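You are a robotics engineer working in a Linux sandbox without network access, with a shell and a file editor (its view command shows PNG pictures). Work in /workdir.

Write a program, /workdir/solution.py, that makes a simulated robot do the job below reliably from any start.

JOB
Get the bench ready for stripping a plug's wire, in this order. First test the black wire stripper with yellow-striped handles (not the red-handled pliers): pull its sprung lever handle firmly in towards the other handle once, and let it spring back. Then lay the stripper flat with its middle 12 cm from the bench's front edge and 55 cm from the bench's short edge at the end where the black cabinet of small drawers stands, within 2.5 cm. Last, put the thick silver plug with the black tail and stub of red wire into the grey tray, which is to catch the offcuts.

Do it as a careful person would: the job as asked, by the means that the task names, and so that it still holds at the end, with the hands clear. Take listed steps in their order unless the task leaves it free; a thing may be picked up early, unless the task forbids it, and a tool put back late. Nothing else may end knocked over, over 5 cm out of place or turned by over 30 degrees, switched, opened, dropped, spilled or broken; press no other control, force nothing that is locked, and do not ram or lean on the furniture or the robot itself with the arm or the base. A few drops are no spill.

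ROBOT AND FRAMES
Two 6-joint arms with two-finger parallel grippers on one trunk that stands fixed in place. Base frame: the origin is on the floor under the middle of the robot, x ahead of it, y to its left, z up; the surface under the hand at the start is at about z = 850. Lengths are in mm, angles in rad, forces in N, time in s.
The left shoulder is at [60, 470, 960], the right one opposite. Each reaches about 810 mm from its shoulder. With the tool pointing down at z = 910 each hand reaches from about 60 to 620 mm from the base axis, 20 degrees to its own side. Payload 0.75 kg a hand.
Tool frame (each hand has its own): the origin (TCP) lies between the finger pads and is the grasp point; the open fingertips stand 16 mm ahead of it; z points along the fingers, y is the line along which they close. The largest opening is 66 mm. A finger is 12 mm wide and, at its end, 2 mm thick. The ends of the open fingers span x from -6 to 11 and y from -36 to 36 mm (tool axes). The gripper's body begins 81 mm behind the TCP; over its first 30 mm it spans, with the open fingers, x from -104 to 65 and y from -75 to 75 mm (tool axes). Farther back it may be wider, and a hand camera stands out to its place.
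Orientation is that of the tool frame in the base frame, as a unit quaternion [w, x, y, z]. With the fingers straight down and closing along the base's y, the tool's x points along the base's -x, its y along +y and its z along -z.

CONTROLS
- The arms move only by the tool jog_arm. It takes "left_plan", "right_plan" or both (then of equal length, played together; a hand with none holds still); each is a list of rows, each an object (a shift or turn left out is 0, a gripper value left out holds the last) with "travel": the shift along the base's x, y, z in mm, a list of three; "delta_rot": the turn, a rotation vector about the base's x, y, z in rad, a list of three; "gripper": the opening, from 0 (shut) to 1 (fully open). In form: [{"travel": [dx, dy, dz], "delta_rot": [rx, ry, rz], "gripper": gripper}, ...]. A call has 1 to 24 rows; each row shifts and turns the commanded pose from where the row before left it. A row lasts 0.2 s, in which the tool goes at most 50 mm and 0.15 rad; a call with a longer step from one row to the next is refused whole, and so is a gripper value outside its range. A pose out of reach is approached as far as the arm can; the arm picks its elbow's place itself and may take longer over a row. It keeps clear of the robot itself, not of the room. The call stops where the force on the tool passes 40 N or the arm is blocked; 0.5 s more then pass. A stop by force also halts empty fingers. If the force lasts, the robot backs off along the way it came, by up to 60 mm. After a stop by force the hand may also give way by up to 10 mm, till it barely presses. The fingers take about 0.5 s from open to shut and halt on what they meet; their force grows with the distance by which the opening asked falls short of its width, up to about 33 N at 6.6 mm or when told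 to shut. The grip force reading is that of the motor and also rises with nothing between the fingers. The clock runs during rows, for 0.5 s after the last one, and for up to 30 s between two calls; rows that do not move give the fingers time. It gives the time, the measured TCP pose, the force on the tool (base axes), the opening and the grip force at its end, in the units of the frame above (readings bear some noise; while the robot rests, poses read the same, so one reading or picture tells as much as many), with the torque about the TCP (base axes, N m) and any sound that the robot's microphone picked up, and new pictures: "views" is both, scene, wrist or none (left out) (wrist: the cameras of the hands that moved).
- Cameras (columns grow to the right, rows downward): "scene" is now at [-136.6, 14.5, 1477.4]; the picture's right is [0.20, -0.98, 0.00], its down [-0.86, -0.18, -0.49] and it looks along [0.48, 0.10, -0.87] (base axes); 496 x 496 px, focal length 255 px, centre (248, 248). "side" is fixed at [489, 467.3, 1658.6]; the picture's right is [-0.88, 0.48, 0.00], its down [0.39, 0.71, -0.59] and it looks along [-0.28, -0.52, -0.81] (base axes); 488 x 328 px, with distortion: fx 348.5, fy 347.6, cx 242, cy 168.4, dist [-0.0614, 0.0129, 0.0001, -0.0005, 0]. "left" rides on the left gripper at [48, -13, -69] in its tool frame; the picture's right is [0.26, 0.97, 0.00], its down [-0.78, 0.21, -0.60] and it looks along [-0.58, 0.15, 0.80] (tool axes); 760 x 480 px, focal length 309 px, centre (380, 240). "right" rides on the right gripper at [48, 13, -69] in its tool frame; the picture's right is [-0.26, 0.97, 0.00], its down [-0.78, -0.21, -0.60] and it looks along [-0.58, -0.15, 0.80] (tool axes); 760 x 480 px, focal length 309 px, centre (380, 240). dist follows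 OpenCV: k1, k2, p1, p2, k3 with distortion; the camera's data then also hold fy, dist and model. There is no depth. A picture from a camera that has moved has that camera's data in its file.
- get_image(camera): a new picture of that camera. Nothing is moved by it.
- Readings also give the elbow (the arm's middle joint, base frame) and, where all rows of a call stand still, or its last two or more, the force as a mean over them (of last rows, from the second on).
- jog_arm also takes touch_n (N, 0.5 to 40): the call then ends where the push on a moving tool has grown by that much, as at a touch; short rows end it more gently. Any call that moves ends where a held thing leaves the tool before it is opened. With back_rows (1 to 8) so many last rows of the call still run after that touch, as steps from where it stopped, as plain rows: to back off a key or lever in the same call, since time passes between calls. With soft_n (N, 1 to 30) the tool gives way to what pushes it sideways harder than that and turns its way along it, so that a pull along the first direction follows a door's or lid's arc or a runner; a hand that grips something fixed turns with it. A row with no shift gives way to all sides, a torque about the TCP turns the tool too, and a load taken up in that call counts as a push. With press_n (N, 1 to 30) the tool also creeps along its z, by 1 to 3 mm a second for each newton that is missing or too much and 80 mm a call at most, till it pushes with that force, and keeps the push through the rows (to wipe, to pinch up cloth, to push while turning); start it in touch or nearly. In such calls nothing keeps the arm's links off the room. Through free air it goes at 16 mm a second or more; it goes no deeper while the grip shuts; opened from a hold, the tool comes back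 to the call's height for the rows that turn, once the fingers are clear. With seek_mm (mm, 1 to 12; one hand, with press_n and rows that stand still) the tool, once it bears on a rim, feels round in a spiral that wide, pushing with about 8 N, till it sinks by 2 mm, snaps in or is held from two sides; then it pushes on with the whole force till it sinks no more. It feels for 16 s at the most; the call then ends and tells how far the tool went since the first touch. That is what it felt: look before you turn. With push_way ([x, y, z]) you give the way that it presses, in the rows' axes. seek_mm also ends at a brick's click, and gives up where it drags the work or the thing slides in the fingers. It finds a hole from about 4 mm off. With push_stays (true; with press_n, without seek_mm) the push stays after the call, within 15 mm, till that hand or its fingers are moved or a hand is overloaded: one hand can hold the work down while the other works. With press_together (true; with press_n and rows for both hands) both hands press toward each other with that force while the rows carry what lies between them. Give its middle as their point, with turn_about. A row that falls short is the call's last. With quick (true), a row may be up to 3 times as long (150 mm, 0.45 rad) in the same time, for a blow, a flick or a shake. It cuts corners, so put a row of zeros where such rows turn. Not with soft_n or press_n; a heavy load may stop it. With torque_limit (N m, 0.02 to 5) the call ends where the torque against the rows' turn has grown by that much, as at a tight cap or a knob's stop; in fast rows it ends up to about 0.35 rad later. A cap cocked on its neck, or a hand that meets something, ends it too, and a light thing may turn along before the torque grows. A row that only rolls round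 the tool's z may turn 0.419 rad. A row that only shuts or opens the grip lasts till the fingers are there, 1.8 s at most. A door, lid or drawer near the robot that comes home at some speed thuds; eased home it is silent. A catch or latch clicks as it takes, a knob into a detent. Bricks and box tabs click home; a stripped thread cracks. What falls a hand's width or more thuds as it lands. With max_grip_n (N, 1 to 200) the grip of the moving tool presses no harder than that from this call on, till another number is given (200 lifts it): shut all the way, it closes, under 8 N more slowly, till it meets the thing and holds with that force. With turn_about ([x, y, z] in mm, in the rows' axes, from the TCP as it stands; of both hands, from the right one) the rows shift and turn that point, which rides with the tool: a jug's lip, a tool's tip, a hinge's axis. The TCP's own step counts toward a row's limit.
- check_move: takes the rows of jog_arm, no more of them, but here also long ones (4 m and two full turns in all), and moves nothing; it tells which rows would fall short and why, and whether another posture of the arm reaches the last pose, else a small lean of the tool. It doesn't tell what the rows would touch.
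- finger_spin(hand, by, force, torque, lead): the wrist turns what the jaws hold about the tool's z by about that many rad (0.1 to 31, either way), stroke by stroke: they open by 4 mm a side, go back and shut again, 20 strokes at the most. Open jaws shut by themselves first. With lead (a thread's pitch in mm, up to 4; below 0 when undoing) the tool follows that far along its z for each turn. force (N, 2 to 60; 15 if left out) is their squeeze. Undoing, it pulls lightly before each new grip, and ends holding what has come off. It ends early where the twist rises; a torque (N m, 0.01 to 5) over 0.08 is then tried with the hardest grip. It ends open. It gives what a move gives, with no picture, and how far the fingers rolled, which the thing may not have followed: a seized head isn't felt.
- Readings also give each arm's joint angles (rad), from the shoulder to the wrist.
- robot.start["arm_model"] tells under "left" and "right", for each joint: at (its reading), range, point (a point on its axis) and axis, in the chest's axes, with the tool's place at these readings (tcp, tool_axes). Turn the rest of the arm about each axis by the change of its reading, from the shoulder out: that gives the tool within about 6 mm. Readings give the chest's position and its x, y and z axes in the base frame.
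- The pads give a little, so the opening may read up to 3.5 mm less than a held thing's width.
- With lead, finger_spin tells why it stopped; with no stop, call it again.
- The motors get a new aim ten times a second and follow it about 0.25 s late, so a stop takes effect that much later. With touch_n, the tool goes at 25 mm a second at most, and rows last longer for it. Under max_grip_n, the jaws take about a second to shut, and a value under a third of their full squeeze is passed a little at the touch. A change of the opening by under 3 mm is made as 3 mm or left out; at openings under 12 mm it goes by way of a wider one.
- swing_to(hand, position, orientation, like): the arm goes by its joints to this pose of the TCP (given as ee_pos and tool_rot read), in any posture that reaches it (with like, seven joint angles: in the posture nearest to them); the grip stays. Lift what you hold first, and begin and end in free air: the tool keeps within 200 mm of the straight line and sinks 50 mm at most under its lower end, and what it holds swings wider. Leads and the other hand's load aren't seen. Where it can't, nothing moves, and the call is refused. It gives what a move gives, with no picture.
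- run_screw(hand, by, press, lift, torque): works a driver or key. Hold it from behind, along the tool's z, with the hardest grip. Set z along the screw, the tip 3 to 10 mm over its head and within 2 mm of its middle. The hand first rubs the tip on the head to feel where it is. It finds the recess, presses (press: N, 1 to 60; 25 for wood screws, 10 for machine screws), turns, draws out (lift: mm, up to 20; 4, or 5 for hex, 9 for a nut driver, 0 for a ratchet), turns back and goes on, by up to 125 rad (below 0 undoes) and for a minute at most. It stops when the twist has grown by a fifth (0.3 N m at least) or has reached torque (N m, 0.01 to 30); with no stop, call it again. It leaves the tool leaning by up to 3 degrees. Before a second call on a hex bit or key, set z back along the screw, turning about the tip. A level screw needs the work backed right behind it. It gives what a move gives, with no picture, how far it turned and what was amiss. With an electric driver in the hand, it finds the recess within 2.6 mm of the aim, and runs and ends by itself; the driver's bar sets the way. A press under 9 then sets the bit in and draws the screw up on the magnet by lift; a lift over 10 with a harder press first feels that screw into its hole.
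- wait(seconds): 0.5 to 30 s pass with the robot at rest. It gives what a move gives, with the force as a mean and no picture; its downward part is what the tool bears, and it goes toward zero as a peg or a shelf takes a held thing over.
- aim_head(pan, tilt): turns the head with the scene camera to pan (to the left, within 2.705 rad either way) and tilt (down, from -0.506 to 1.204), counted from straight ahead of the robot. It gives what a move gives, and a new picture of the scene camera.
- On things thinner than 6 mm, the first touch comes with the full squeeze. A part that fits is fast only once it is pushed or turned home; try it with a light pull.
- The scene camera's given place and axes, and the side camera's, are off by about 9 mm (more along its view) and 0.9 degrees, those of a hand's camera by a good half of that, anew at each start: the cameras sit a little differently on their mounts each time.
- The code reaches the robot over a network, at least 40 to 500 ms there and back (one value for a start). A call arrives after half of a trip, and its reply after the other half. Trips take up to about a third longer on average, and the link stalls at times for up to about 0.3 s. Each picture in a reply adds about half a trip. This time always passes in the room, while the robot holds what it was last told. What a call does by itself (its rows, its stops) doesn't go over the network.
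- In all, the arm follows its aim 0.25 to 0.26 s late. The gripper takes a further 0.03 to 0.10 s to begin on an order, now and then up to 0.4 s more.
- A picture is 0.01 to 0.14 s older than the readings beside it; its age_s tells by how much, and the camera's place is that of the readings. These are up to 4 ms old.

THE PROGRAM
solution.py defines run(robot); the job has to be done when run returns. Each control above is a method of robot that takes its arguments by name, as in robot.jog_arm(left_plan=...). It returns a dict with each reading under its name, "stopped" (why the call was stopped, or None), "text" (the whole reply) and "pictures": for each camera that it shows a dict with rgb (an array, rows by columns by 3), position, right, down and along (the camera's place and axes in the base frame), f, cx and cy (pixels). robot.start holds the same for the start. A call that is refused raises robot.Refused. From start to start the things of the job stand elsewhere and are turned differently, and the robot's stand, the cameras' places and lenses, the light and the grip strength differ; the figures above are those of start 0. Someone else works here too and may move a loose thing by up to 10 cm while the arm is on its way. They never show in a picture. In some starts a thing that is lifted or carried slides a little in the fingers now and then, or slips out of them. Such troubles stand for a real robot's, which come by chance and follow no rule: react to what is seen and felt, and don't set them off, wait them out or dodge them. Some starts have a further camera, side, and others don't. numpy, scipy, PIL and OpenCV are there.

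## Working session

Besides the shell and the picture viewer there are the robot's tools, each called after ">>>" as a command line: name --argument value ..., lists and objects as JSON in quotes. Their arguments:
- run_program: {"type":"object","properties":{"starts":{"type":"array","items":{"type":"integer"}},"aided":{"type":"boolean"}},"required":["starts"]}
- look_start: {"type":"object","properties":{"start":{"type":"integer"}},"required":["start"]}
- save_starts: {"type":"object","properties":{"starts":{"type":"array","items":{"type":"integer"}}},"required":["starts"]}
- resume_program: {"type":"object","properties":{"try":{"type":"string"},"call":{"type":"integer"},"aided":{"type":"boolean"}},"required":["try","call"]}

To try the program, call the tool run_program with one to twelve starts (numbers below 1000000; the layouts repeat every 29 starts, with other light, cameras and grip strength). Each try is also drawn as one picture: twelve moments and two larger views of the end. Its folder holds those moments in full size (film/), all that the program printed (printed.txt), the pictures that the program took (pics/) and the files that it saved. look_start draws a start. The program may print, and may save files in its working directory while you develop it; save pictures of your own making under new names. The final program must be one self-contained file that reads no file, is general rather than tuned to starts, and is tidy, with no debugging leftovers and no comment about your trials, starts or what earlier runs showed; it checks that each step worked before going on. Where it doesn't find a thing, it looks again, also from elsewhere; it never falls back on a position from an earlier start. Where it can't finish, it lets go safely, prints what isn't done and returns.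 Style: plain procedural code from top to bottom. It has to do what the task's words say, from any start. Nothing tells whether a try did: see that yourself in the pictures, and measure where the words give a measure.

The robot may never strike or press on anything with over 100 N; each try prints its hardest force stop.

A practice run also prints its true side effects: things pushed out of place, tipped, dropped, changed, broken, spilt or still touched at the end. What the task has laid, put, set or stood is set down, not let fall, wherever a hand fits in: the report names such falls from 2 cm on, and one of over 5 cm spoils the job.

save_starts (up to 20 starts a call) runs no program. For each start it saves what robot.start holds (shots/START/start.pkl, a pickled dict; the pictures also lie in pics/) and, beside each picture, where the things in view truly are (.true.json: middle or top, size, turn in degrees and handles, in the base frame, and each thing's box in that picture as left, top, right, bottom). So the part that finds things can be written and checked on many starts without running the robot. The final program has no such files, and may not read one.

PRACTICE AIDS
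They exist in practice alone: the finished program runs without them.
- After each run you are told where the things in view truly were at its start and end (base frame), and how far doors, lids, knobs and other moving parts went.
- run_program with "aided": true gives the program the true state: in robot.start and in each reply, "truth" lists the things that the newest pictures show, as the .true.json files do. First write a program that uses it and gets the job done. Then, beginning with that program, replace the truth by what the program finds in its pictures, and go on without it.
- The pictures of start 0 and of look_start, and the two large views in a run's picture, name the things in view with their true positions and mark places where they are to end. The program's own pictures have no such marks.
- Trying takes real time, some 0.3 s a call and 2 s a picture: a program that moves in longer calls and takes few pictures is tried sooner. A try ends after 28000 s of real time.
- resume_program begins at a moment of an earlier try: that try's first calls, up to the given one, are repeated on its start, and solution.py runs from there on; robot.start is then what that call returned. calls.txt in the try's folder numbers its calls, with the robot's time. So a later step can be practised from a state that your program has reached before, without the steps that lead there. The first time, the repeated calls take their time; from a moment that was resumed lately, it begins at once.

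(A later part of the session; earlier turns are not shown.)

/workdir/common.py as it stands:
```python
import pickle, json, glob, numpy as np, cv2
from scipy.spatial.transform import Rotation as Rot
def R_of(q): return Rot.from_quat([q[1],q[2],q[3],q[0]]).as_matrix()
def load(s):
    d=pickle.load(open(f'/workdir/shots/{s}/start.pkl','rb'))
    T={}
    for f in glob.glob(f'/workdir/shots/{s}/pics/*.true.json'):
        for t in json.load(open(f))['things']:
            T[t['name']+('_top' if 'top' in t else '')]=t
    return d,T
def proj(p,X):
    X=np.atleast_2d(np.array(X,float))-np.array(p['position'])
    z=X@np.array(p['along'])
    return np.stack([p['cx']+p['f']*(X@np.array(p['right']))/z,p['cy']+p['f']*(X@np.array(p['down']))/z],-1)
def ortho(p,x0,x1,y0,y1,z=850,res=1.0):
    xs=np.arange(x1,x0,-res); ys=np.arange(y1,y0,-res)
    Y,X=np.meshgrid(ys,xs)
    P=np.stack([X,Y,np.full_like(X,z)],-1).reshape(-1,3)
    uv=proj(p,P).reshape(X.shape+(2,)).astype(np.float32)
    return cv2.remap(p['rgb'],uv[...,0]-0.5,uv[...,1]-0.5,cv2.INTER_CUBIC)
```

View /workdir/o.png

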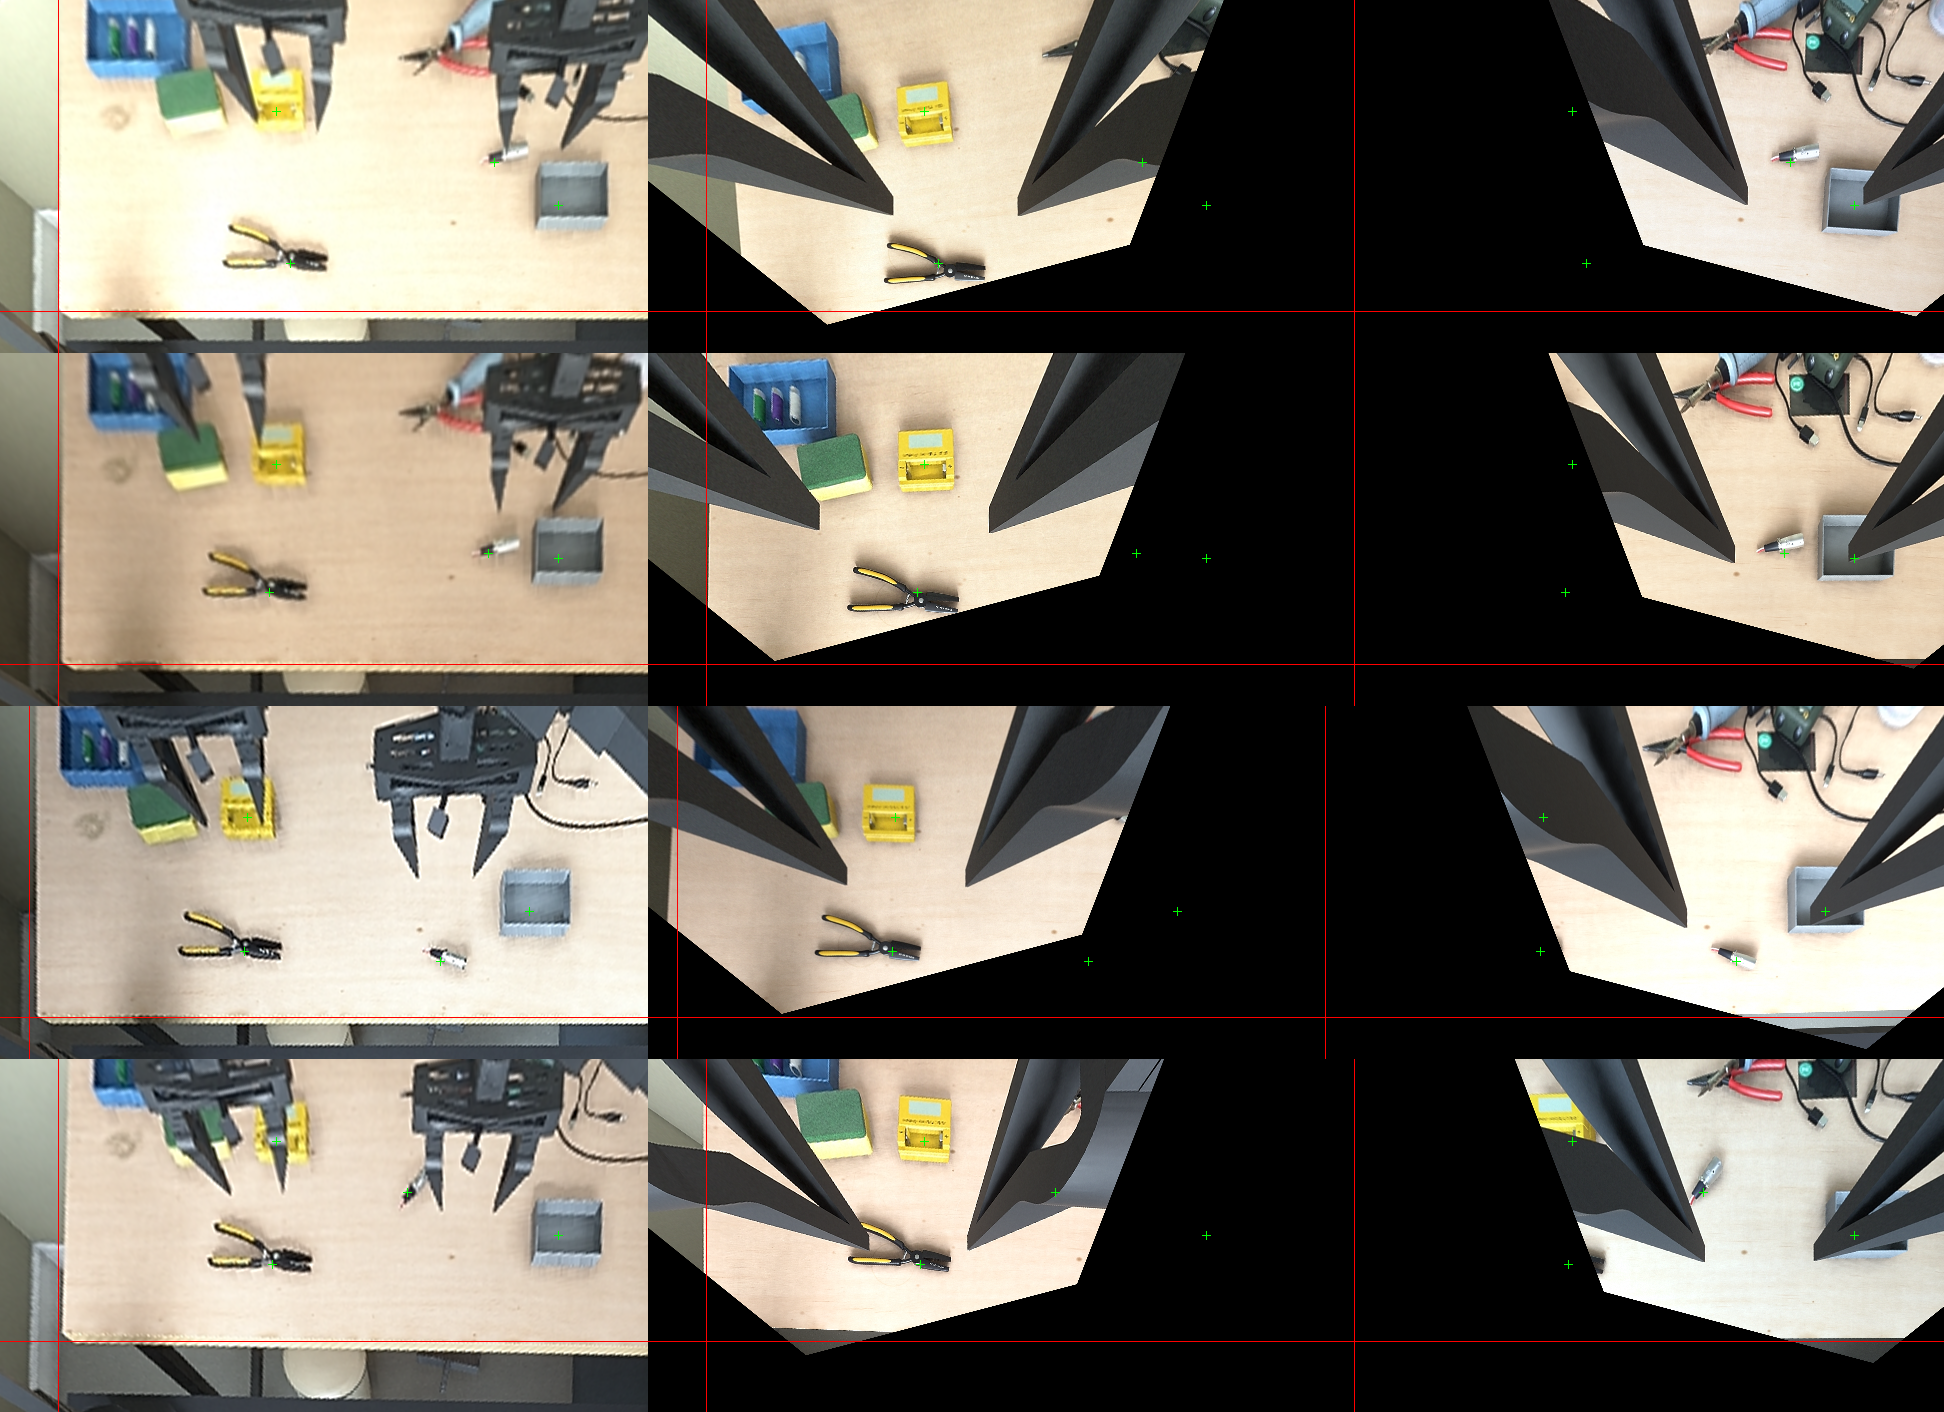

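```bash
cd /workdir; cat > solution.py <<'E'
import numpy as np, pickle
from scipy.spatial.transform import Rotation as Rot
LOG=[]
def R_of(q): return Rot.from_quat([q[1],q[2],q[3],q[0]]).as_matrix()
def down(yaw): return Rot.from_euler('z',yaw).as_matrix()@np.diag([-1.,1,-1])
def run(robot):
    st={'r':robot.start}
    def rec(tag,r):
        st['r']=r; LOG.append((tag,r))
        print(tag,r['clock'],r['stopped'],[(k,r.get(k)) for k in ('left_ee_pos','left_tool_rot','left_force','left_opening','left_grasp_force')], [t['now'] for t in r.get('truth',[]) if t['name']=='wire stripper lever'] if isinstance(r.get('truth'),list) else r.get('truth'))
        return r
    rec('start',robot.start)
    cmd={h:[np.array(robot.start[h+'_ee_pos']),R_of(robot.start[h+'_tool_rot'])] for h in('left','right')}
    def go(h,p,R,tag,step=35,grip=None,**kw):
        d=np.array(p)-cmd[h][0]; w=Rot.from_matrix(R@cmd[h][1].T).as_rotvec()
        n=int(max(1,np.ceil(np.linalg.norm(d)/step),np.ceil(np.linalg.norm(w)/0.13)))
        row={'travel':list(map(float,d/n)),'delta_rot':list(map(float,w/n))}
        if grip is not None: row['gripper']=grip
        cmd[h]=[np.array(p,float),R]
        print('CMD',p)
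        return rec(tag,robot.jog_arm(**{h+'_plan':[row]*n},**kw))
    T=robot.start['truth']
    T=T['things'] if isinstance(T,dict) else T
    piv=np.array([t for t in T if t['name']=='wire stripper lever'][0]['pivot'])
    r=rec('zero',robot.jog_arm(left_plan=[{}]*2)); print(r['text'])
    r=rec('zero',robot.jog_arm(left_plan=[{}]*2))
    R=down(-np.pi/2)
    g=piv+[13,55,0]
    go('left',[g[0],g[1]+40,1030],R,'h1030',views='both')
    rec('wait',robot.wait(seconds=1))
    go('left',[g[0],g[1]+20,970],R,'h970',views='wrist')
    go('left',[g[0],g[1],930],R,'h930',views='wrist')
    go('left',[g[0],g[1],900],R,'h900',views='both')
    go('left',[g[0],g[1],960],R,'h960',views='wrist')
    go('left',[g[0],g[1]+150,900],R,'side',views='wrist')
    r=go('left',[g[0],g[1]+150,850],R,'touch',step=3,touch_n=6,views='wrist'); print(r['text'])
    r=rec('zero',robot.jog_arm(left_plan=[{}]*2))
    r=rec('up',robot.jog_arm(left_plan=[{'travel':[0,0,5]}]*2))
    r=rec('up',robot.jog_arm(left_plan=[{'travel':[0,0,5]}]*2))
    r=rec('up',robot.jog_arm(left_plan=[{'travel':[0,0,5]}]*2))
    for o in (0.75,0.5,0.25,0.0):
        r=rec('grip',robot.jog_arm(left_plan=[{'gripper':o}],views='wrist'))
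    print(r['text'])
    pickle.dump(LOG,open('log.pkl','wb'))
E
```

```text
(no output)
```

>>> run_program --starts '[0]' --aided true

```text
start 0: the program ran to its end; ended at 29 s after 18 calls; force stops 0; side effects: none; picture: runs/004_start0/film.png
truly, at the start (base frame, mm): wire stripper lever middle [298.0, 240.0, 857.0], turned to -0.0 degrees (shut 0.0, open 11.0); wire stripper middle [319.0, 232.0, 856.0], turned -90.0 degrees; workbench front strip top [360.0, -300.0, 850.0], turned -90.0 degrees; xlr plug middle [473.0, -140.0, 858.0], turned 98.0 degrees; grey scrap tray top [400.0, -250.0, 851.0], turned -90.0 degrees; grey scrap tray middle [400.0, -250.0, 862.0], turned -90.0 degrees; sprung tester contact middle [540.0, 255.0, 868.0], slid to -0.0 (shut 0.0, open 3.0); usb plug middle [579.0, -179.0, 854.0], turned 52.0 degrees; battery tester middle [560.0, 230.0, 861.0], turned -90.0 degrees; mini usb plug middle [605.0, -263.0, 854.0], turned -16.0 degrees; pliers arm middle [627.0, -62.0, 854.0], turned to -0.0 degrees (shut 0.0, open 30.0); usb lead middle [644.0, -140.0, 853.0]; sponge middle [550.0, 370.0, 866.0]; small clear bag middle [647.0, -196.0, 850.0], its own corners [[614.0, -149.0, 850.0], [617.0, -245.0, 850.0], [679.0, -244.0, 850.0], [676.0, -148.0, 850.0]], 100% lying open; long-nose pliers middle [651.0, -46.0, 854.0], turned -90.0 degrees; small jack plug middle [608.0, -334.0, 855.0], turned -97.0 degrees
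truly, at the end (base frame, mm): wire stripper lever middle [298.0, 240.0, 857.0], turned to -0.0 degrees (shut 0.0, open 11.0); wire stripper middle [319.0, 232.0, 856.0], turned -90.0 degrees; workbench front strip top [360.0, -300.0, 850.0], turned -90.0 degrees; xlr plug middle [473.0, -140.0, 858.0], turned 98.0 degrees; grey scrap tray top [400.0, -250.0, 851.0], turned -90.0 degrees; grey scrap tray middle [400.0, -250.0, 862.0], turned -90.0 degrees; sponge middle [550.0, 370.0, 866.0]; usb plug middle [579.0, -179.0, 854.0], turned 52.0 degrees; battery tester middle [560.0, 230.0, 861.0], turned -90.0 degrees; mini usb plug middle [605.0, -263.0, 854.0], turned -16.0 degrees; pliers arm middle [627.0, -62.0, 854.0], turned to -0.0 degrees (shut 0.0, open 30.0); usb lead middle [644.0, -140.0, 853.0]; white battery cell middle [665.0, 442.0, 859.0], turned 0.0 degrees; blue parts tray middle [665.0, 460.0, 861.0], turned -90.0 degrees; purple battery cell middle [665.0, 472.0, 859.0], turned 0.0 degrees; small clear bag middle [647.0, -196.0, 850.0], its own corners [[614.0, -149.0, 850.0], [617.0, -245.0, 850.0], [679.0, -244.0, 850.0], [676.0, -148.0, 850.0]], 100% lying open
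truly, parts that move: wire stripper lever turns from 0 (shut) to 11 (open) degrees: -0 at the start, -0 to -0 on the way, -0 at the end; sprung tester contact slides from 0 (shut) to 3 (open) mm: -0 at the start, -0 to -0 on the way, -0 at the end; pliers arm turns from 0 (shut) to 30 (open) degrees: -0 at the start, -0 to -0 on the way, -0 at the end
e row's line, as far along as the tool got
zero 19.5 None [('left_ee_pos', [311.4, 414.5, 896.7]), ('left_tool_rot', [-0.008, 0.706, 0.708, -0.016]), ('left_force', [1.5, -1.4, -1.8]), ('left_opening', 66.0), ('left_grasp_force', 0.1)] [-0.0]
up 20.8 None [('left_ee_pos', [309.2, 415.0, 901.5]), ('left_tool_rot', [-0.014, 0.706, 0.708, -0.019]), ('left_force', [0.3, 0.5, -10.8]), ('left_opening', 66.0), ('left_grasp_force', 0.0)] [-0.0]
up 22.0 None [('left_ee_pos', [309.3, 414.8, 910.6]), ('left_tool_rot', [-0.015, 0.706, 0.707, -0.02]), ('left_force', [1.0, 0.7, -10.6]), ('left_opening', 66.0), ('left_grasp_force', 0.0)] [-0.0]
up 23.3 None [('left_ee_pos', [310.3, 414.6, 921.2]), ('left_tool_rot', [-0.015, 0.706, 0.708, -0.02]), ('left_force', [0.7, 2.0, -10.7]), ('left_opening', 66.0), ('left_grasp_force', 0.0)] [-0.0]
grip 24.6 None [('left_ee_pos', [310.5, 413.7, 922.9]), ('left_tool_rot', [-0.016, 0.706, 0.708, -0.02]), ('left_force', [3.7, -2.5, -4.4]), ('left_opening', 50.0), ('left_grasp_force', 0.1)] [-0.0]
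grip 26.0 None [('left_ee_pos', [310.7, 413.8, 924.0]), ('left_tool_rot', [-0.014, 0.706, 0.708, -0.019]), ('left_force', [7.2, -2.6, -3.8]), ('left_opening', 33.0), ('left_grasp_force', 0.0)] [-0.0]
grip 27.5 None [('left_ee_pos', [310.9, 413.9, 924.2]), ('left_tool_rot', [-0.015, 0.706, 0.708, -0.018]), ('left_force', [0.0, 1.6, -7.3]), ('left_opening', 16.0), ('left_grasp_force', 0.0)] [-0.0]
grip 28.7 None [('left_ee_pos', [311.1, 413.6, 924.5]), ('left_tool_rot', [-0.013, 0.706, 0.707, -0.019]), ('left_force', [1.4, -1.3, -5.2]), ('left_opening', 0.0), ('left_grasp_force', 26.0)] [-0.0]
clock: 28.7
left_ee_pos: [311.1, 413.6, 924.5]
left_tool_rot: [-0.013, 0.706, 0.707, -0.019]
left_force: [1.4, -1.3, -5.2]
left_mean force: [0.38, -0.51, -5.84]
left_ft_torque: [0.16, 0.01, -0.02]
left_opening: 0.0
left_grasp_force: 26.0
left_joint angles: [0.208, -0.19, 0.0, 2.255, 0.019, 1.121, -1.372]
left_elbow: [62.0, 470.0, 1266.1]
right_ee_pos: [328.0, -132.9, 1025.6]
right_tool_rot: [-0.004, -0.001, 1.0, -0.003]
right_force: [2.4, 2.3, 1.3]
right_mean force: [2.08, 2.55, 1.04]
right_ft_torque: [-0.17, 0.06, 0.0]
right_opening: 66.0
right_grasp_force: 0.1
right_joint angles: [0.899, 0.255, 0.0, 1.351, 0.002, 1.548, 0.897]
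right_elbow: [143.1, -365.9, 1235.0]
left joints allow a turn about the tool's z of: [1.571, -4.363]
chest position: [0.1, 0.0, 960.1]
chest axes: [[1.0, 0.0, 0.0], [0.0, 1.0, 0.0], [0.0, 0.0, 1.0]]
head pan, tilt: [0.202, 1.063]
```

```bash
cd /workdir/runs/004_start0; ls . pics; cat printed.txt | cut -c1-330; cat calls.txt | cut -c1-200
```

```text
.:
calls.txt
film
film.png
log.pkl
pics
printed.txt
solution.py

pics:
000_left.json
000_left.png
000_right.json
000_right.png
000_scene.json
000_scene.png
000_side.json
000_side.png
003_left.json
003_left.png
003_scene.json
003_scene.png
005_left.json
005_left.png
006_left.json
006_left.png
007_left.json
007_left.png
007_scene.json
007_scene.png
008_left.json
008_left.png
009_left.json
009_left.png
010_left.json
010_left.png
017_left.json
017_left.png
018_left.json
018_left.png
019_left.json
019_left.png
020_left.json
020_left.png
start 0.0 None [('left_ee_pos', [322.7, 146.6, 1055.3]), ('left_tool_rot', [-0.004, 0.001, 1.0, 0.005]), ('left_force', [1.0, 0.2, 1.0]), ('left_opening', 66.0), ('left_grasp_force', 0.1)] [-0.0]
zero 1.2 None [('left_ee_pos', [322.8, 146.6, 1055.3]), ('left_tool_rot', [-0.004, 0.001, 1.0, 0.005]), ('left_force', [-3.4, 2.5, -2.0]), ('left_opening', 66.0), ('left_grasp_force', 0.1)] [-0.0]
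clock: 1.2
left_ee_pos: [322.8, 146.6, 1055.3]
left_tool_rot: [-0.004, 0.001, 1.0, 0.005]
left_force: [-3.4, 2.5, -2.0]
left_mean force: [-2.45, 2.82, -2.32]
left_ft_torque: [-0.1, -0.1, 0.02]
left_opening: 66.0
left_grasp_force: 0.1
left_joint angles: [0.888, 0.206, 0.0, 1.321, 0.0, 1.628, 0.887]
left_elbow: [134.9, 376.9, 1242.0]
right_ee_pos: [328.3, -132.2, 1026.4]
right_tool_rot: [-0.003, -0.001, 1.0, -0.004]
right_force: [3.1, 4.9, 3.1]
right_mean force: [3.55, 5.08, 3.2]
right_ft_torque: [-0.26, 0.09, 0.0]
right_opening: 66.0
right_grasp_force: 0.1
right_joint angles: [0.899, 0.257, 0.0, 1.346, 0.002, 1.552, 0.897]
right_elbow: [143.0, -365.1, 1235.0]
left joints allow a turn about the tool's z of: [3.84, -2.094]
chest position: [0.1, 0.0, 960.1]
chest axes: [[1.0, 0.0, 0.0], [0.0, 1.0, 0.0], [0.0, 0.0, 1.0]]
head pan, tilt: [0.202, 1.063]
zero 2.5 None [('left_ee_pos', [322.8, 146.6, 1055.4]), ('left_tool_rot', [-0.004, 0.001, 1.0, 0.005]), ('left_force', [-1.9, 2.9, -1.2]), ('left_opening', 66.0), ('left_grasp_force', 0.0)] [-0.0]
CMD [np.float64(315.0), np.float64(302.0), 1030]
h1030 6.0 None [('left_ee_pos', [314.5, 301.1, 1030.3]), ('left_tool_rot', [-0.017, 0.706, 0.708, -0.014]), ('left_force', [12.0, -9.1, 5.6]), ('left_opening', 66.0), ('left_grasp_force', 0.0)] [-0.0]
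wait 8.2 None [('left_ee_pos', [314.1, 301.9, 1030.5]), ('left_tool_rot', [-0.017, 0.706, 0.708, -0.013]), ('left_force', [10.2, -8.5, 4.2]), ('left_opening', 66.0), ('left_grasp_force', 0.1)] [-0.0]
CMD [np.float64(315.0), np.float64(282.0), 970]
h970 9.5 None [('left_ee_pos', [314.0, 283.3, 980.2]), ('left_tool_rot', [-0.003, 0.707, 0.707, -0.009]), ('left_force', [2.1, -0.4, 5.6]), ('left_opening', 66.0), ('left_grasp_force', 0.0)] [-0.0]
CMD [np.float64(315.0), np.float64(262.0), 930]
h930 10.9 None [('left_ee_pos', [314.4, 263.2, 940.2]), ('left_tool_rot', [-0.004, 0.707, 0.707, -0.01]), ('left_force', [2.0, -0.5, 6.4]), ('left_opening', 66.0), ('left_grasp_force', 0.0)] [-0.0]
CMD [np.float64(315.0), np.float64(262.0), 900]
h900 12.2 None [('left_ee_pos', [315.1, 262.5, 909.5]), ('left_tool_rot', [-0.003, 0.707, 0.707, -0.009]), ('left_force', [1.4, -2.2, 6.2]), ('left_opening', 66.0), ('left_grasp_force', 0.0)] [-0.0]
CMD [np.float64(315.0), np.float64(262.0), 960]
h960 13.8 None [('left_ee_pos', [313.2, 265.2, 953.0]), ('left_tool_rot', [-0.022, 0.707, 0.707, -0.013]), ('left_force', [-0.2, 0.1, -8.0]), ('left_opening', 66.0), ('left_grasp_force', 0.0)] [-0.0]
CMD [np.float64(315.0), np.float64(412.0), 900]
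side 15.8 None [('left_ee_pos', [311.6, 412.9, 902.2]), ('left_tool_rot', [-0.013, 0.706, 0.707, -0.018]), ('left_force', [13.4, -3.6, -1.3]), ('left_opening', 66.0), ('left_grasp_force', 0.0)] [-0.0]
CMD [np.float64(315.0), np.float64(412.0), 850]
touch 18.0 stopped in row 6 (left hand): the force on the tool changed by as much as was asked; the commanded pose now lies on the row's line, as far along as the tool got [('left_ee_pos', [311.1, 414.5, 896.4]), ('left_tool_rot', [-0.008, 0.706, 0.708, -0.016]), ('left_force', [-6.9, 2.3, -4.4]), ('left_opening', 66.0), ('left_
clock: 18.0
left_ee_pos: [311.1, 414.5, 896.4]
left_tool_rot: [-0.008, 0.706, 0.708, -0.016]
left_force: [-6.9, 2.3, -4.4]
left_ft_torque: [-0.13, -0.36, 0.02]
left_opening: 66.0
left_grasp_force: 0.0
left_joint angles: [0.204, -0.145, 0.0, 2.314, 0.019, 1.002, -1.374]
left_elbow: [75.1, 467.0, 1264.9]
right_ee_pos: [328.1, -132.5, 1026.0]
right_tool_rot: [-0.004, -0.001, 1.0, -0.003]
right_force: [4.3, 5.7, 4.0]
right_ft_torque: [-0.25, 0.11, -0.02]
right_opening: 66.0
right_grasp_force: 0.1
right_joint angles: [0.899, 0.255, 0.0, 1.347, 0.002, 1.55, 0.897]
right_elbow: [143.1, -365.9, 1235.0]
left joints allow a turn about the tool's z of: [1.571, -4.363]
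chest position: [0.1, 0.0, 960.1]
chest axes: [[1.0, 0.0, 0.0], [0.0, 1.0, 0.0], [0.0, 0.0, 1.0]]
head pan, tilt: [0.202, 1.063]
stopped in row 6 (left hand): the force on the tool changed by as much as was asked; the commanded pose now lies on the row's line, as far along as the tool got
zero 19.5 None [('left_ee_pos', [311.4, 414.5, 896.7]), ('left_tool_rot', [-0.008, 0.706, 0.708, -0.016]), ('left_force', [1.5, -1.4, -1.8]), ('left_opening', 66.0), ('left_grasp_force', 0.1)] [-0.0]
up 20.8 None [('left_ee_pos', [309.2, 415.0, 901.5]), ('left_tool_rot', [-0.014, 0.706, 0.708, -0.019]), ('left_force', [0.3, 0.5, -10.8]), ('left_opening', 66.0), ('left_grasp_force', 0.0)] [-0.0]
up 22.0 None [('left_ee_pos', [309.3, 414.8, 910.6]), ('left_tool_rot', [-0.015, 0.706, 0.707, -0.02]), ('left_force', [1.0, 0.7, -10.6]), ('left_opening', 66.0), ('left_grasp_force', 0.0)] [-0.0]
up 23.3 None [('left_ee_pos', [310.3, 414.6, 921.2]), ('left_tool_rot', [-0.015, 0.706, 0.708, -0.02]), ('left_force', [0.7, 2.0, -10.7]), ('left_opening', 66.0), ('left_grasp_force', 0.0)] [-0.0]
grip 24.6 None [('left_ee_pos', [310.5, 413.7, 922.9]), ('left_tool_rot', [-0.016, 0.706, 0.708, -0.02]), ('left_force', [3.7, -2.5, -4.4]), ('left_opening', 50.0), ('left_grasp_force', 0.1)] [-0.0]
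grip 26.0 None [('left_ee_pos', [310.7, 413.8, 924.0]), ('left_tool_rot', [-0.014, 0.706, 0.708, -0.019]), ('left_force', [7.2, -2.6, -3.8]), ('left_opening', 33.0), ('left_grasp_force', 0.0)] [-0.0]
grip 27.5 None [('left_ee_pos', [310.9, 413.9, 924.2]), ('left_tool_rot', [-0.015, 0.706, 0.708, -0.018]), ('left_force', [0.0, 1.6, -7.3]), ('left_opening', 16.0), ('left_grasp_force', 0.0)] [-0.0]
grip 28.7 None [('left_ee_pos', [311.1, 413.6, 924.5]), ('left_tool_rot', [-0.013, 0.706, 0.707, -0.019]), ('left_force', [1.4, -1.3, -5.2]), ('left_opening', 0.0), ('left_grasp_force', 26.0)] [-0.0]
clock: 28.7
left_ee_pos: [311.1, 413.6, 924.5]
left_tool_rot: [-0.013, 0.706, 0.707, -0.019]
left_force: [1.4, -1.3, -5.2]
left_mean force: [0.38, -0.51, -5.84]
left_ft_torque: [0.16, 0.01, -0.02]
left_opening: 0.0
left_grasp_force: 26.0
left_joint angles: [0.208, -0.19, 0.0, 2.255, 0.019, 1.121, -1.372]
left_elbow: [62.0, 470.0, 1266.1]
right_ee_pos: [328.0, -132.9, 1025.6]
right_tool_rot: [-0.004, -0.001, 1.0, -0.003]
right_force: [2.4, 2.3, 1.3]
right_mean force: [2.08, 2.55, 1.04]
right_ft_torque: [-0.17, 0.06, 0.0]
right_opening: 66.0
right_grasp_force: 0.1
right_joint angles: [0.899, 0.255, 0.0, 1.351, 0.002, 1.548, 0.897]
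right_elbow: [143.1, -365.9, 1235.0]
left joints allow a turn about the tool's z of: [1.571, -4.363]
chest position: [0.1, 0.0, 960.1]
chest axes: [[1.0, 0.0, 0.0], [0.0, 1.0, 0.0], [0.0, 0.0, 1.0]]
head pan, tilt: [0.202, 1.063]
1 1.2 s jog_arm
2 2.5 s jog_arm
3 6.0 s jog_arm
4 8.2 s wait
5 9.5 s jog_arm
6 10.9 s jog_arm
7 12.2 s jog_arm
8 13.8 s jog_arm
9 15.8 s jog_arm
10 18.0 s jog_arm
11 19.5 s jog_arm
12 20.8 s jog_arm
13 22.0 s jog_arm
14 23.3 s jog_arm
15 24.6 s jog_arm
16 26.0 s jog_arm
17 27.5 s jog_arm
18 28.7 s jog_arm
```

View /workdir/runs/004_start0/film.png

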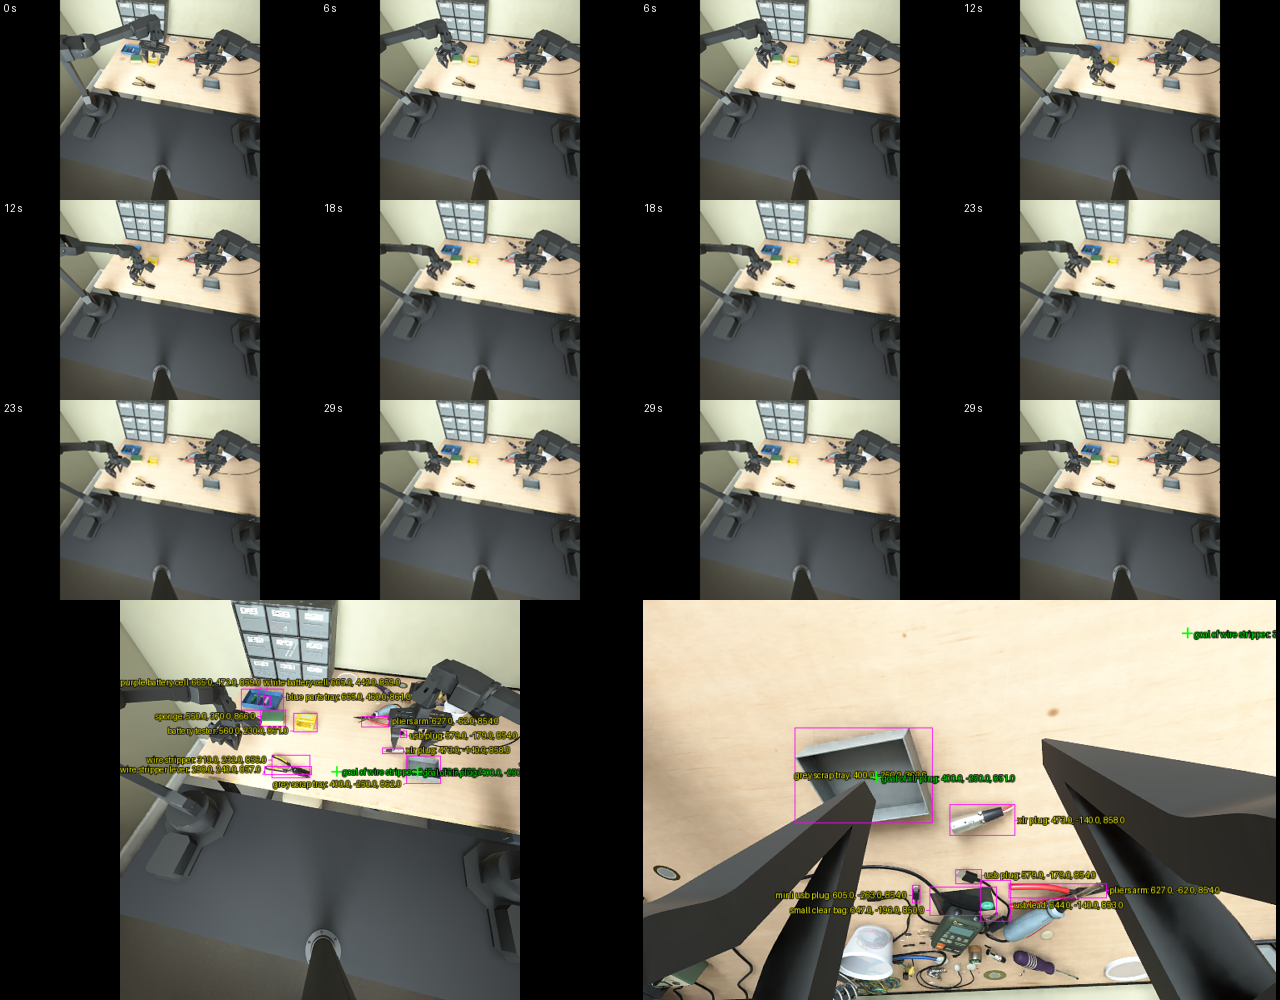

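```bash
cd /workdir; cat > mont.py <<'E'
import sys, cv2, numpy as np, os
def mont(files,out,cols=3,w=633):
    ims=[]
    for f in files:
        im=cv2.imread(f) if isinstance(f,str) else f
        h=int(w*480/760)
        sc=min(w/im.shape[1],h/im.shape[0])
        im=cv2.resize(im,None,fx=sc,fy=sc,interpolation=cv2.INTER_AREA)
        c=np.zeros((h,w,3),np.uint8); c[:im.shape[0],:im.shape[1]]=im[:h,:w]
        if isinstance(f,str): cv2.putText(c,os.path.basename(f)[:-4],(5,h-8),0,0.6,(0,255,255),2)
        ims.append(c)
    while len(ims)%cols: ims.append(ims[0]*0)
    cv2.imwrite(out,np.vstack([np.hstack(ims[i:i+cols]) for i in range(0,len(ims),cols)]))
if __name__=='__main__':
    mont(sys.argv[3:],'/workdir/m.png',int(sys.argv[1]),int(sys.argv[2]))
E
cd runs/004_start0/pics; python3 /workdir/mont.py 3 633 003_left.png 005_left.png 006_left.png 007_left.png 008_left.png 009_left.png 017_left.png 018_left.png 020_left.png
```

```text
(no output)
```

View /workdir/m.png

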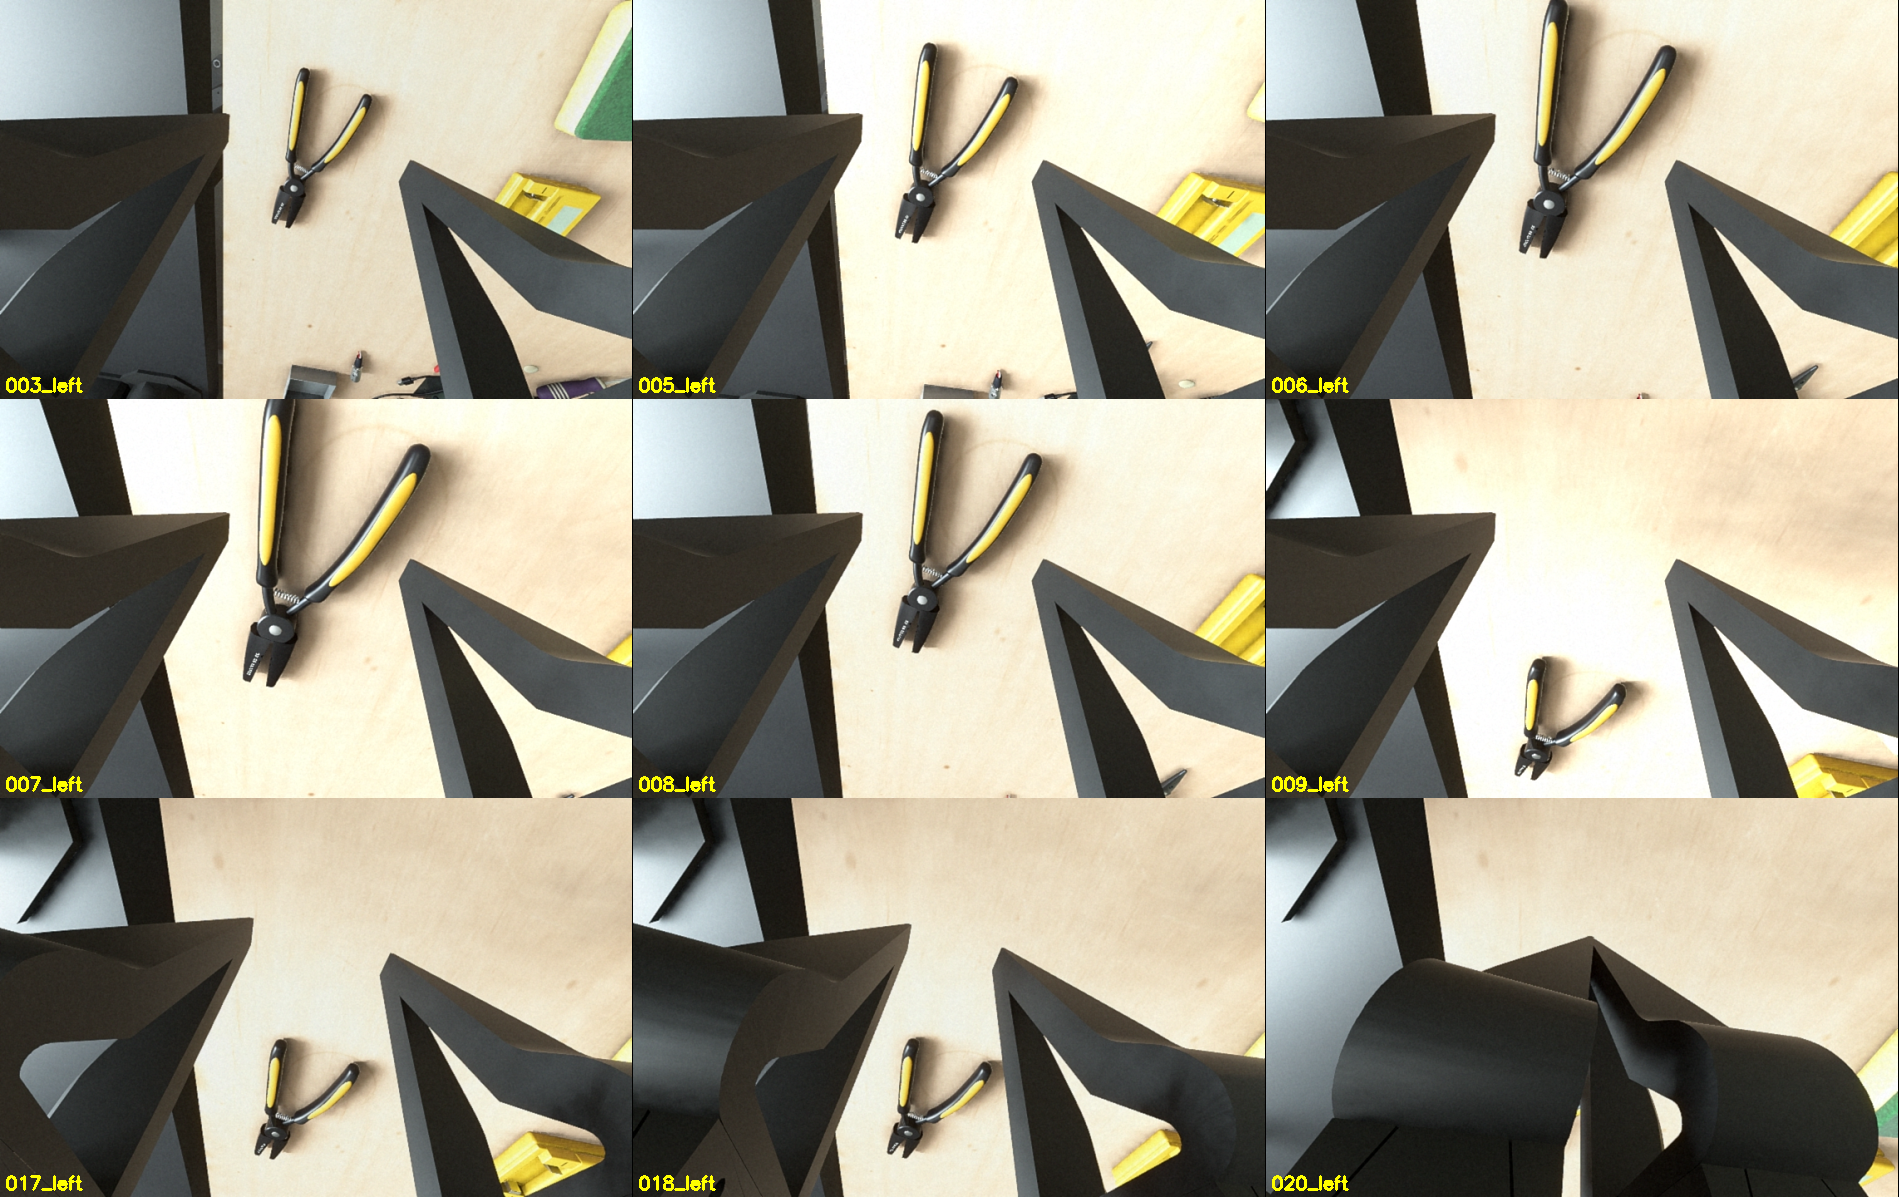

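```bash
cd /workdir; python3 - <<'E'
from common import *
L=pickle.load(open('runs/004_start0/log.pkl','rb'))
ims=[]
for tag,r in L:
    if 'left' in r.get('pictures',{}) and tag in('h1030','h970','h930','h900','h960','side'):
        p=r['pictures']['left']
        x0,x1,y0,y1,res=250,390,120,340,0.35
        im=ortho(p,x0,x1,y0,y1,858,res)[...,::-1].copy()
        def px(x,y): return (int((y1-y)/res),int((x1-x)/res))
        cv2.drawMarker(im,px(302,207),(0,255,0),0,12)
        cv2.rectangle(im,px(319-38,232-81.5),px(319+38,232+81.5),(0,255,0))
        cv2.putText(im,tag,(5,20),0,0.7,(0,0,255),2)
        ims.append(im)
        print(tag,[ (t['name'],t.get('box')) for t in r['truth'] if 'stripper' in t['name']])
cv2.imwrite('o.png',np.vstack([np.hstack(ims[:3]),np.hstack(ims[3:6])]))
E
```

```text
h1030 [('wire stripper lever', None), ('wire stripper', None)]
h970 [('wire stripper lever', None), ('wire stripper', None)]
h930 [('wire stripper lever', None), ('wire stripper', None)]
h900 [('wire stripper lever', None), ('wire stripper', None)]
h960 [('wire stripper lever', None), ('wire stripper', None)]
side [('wire stripper lever', None), ('wire stripper', None)]
```

View /workdir/o.png

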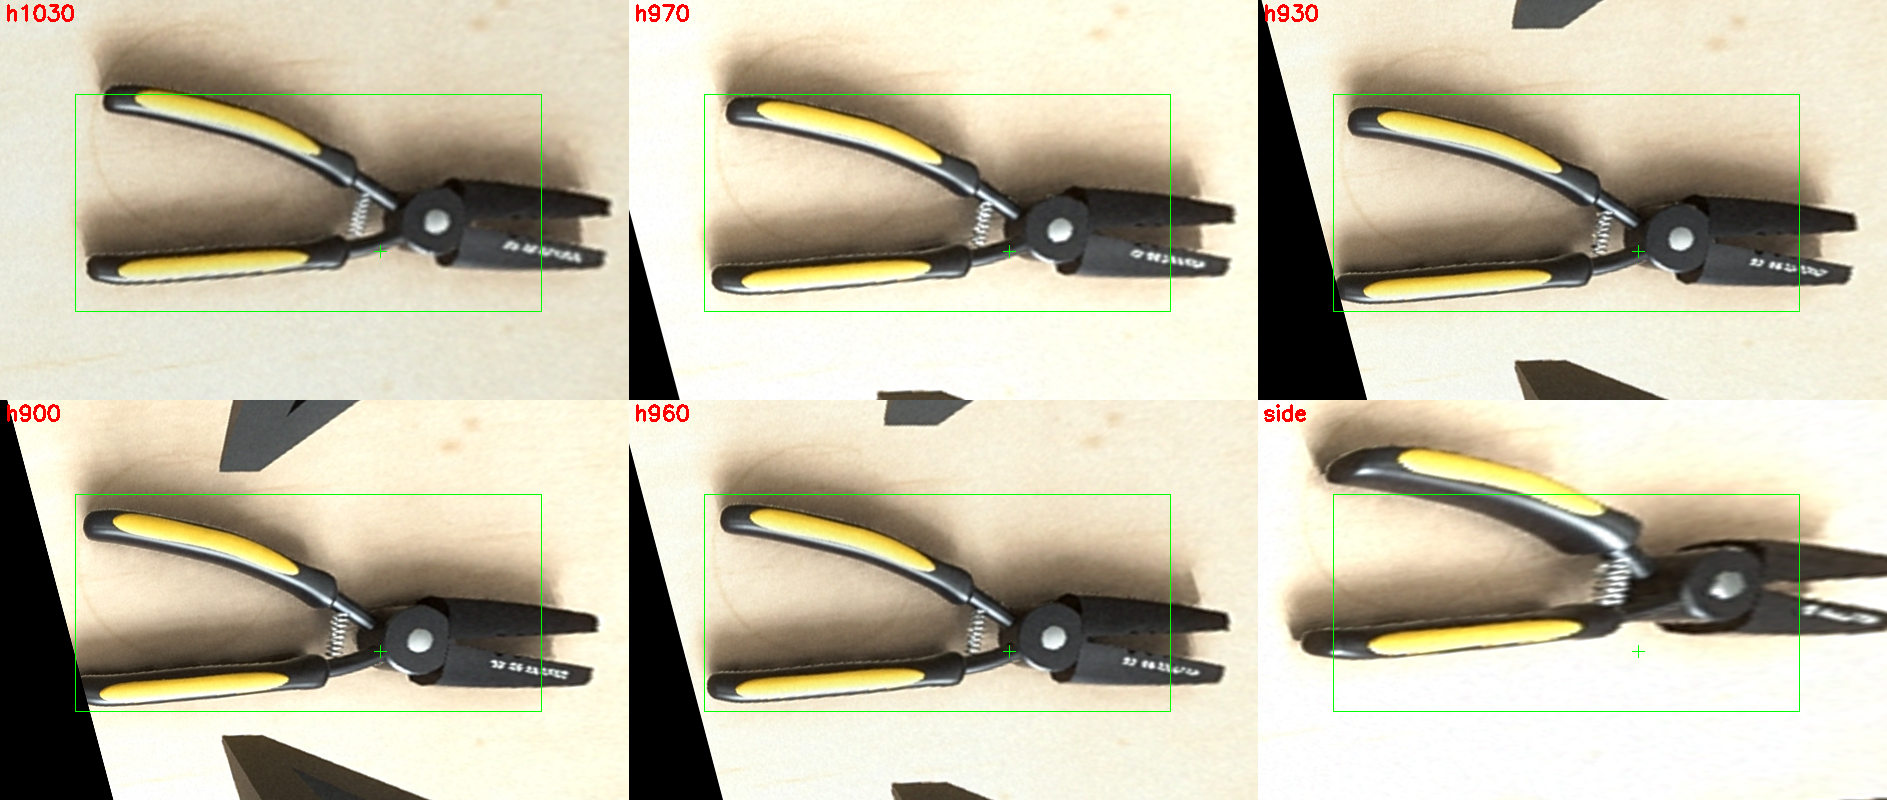

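```bash
cd /workdir; python3 - <<'E'
from common import *
a=cv2.imread('runs/004_start0/pics/007_left.png')[0:380,230:560]
b=cv2.imread('shots/9/pics/000_left.png')[0:190,260:590]
b=np.vstack([b,cv2.imread('shots/0/pics/000_left.png')[0:190,300:630]])
cv2.imwrite('o.png',cv2.resize(np.hstack([a,b]),None,fx=2.8,fy=2.8,interpolation=cv2.INTER_CUBIC))
S=set()
for s in range(40):
    d,T=load(s)
    S.add(tuple((n,tuple(T[n]['size'])) for n in ['wire stripper','xlr plug','grey scrap tray']))
print(S)
E
```

```text
{(('wire stripper', (163.0, 76.0, 14.0)), ('xlr plug', (76.0, 19.0, 19.0)), ('grey scrap tray', (110.0, 90.0, 25.0)))}
```

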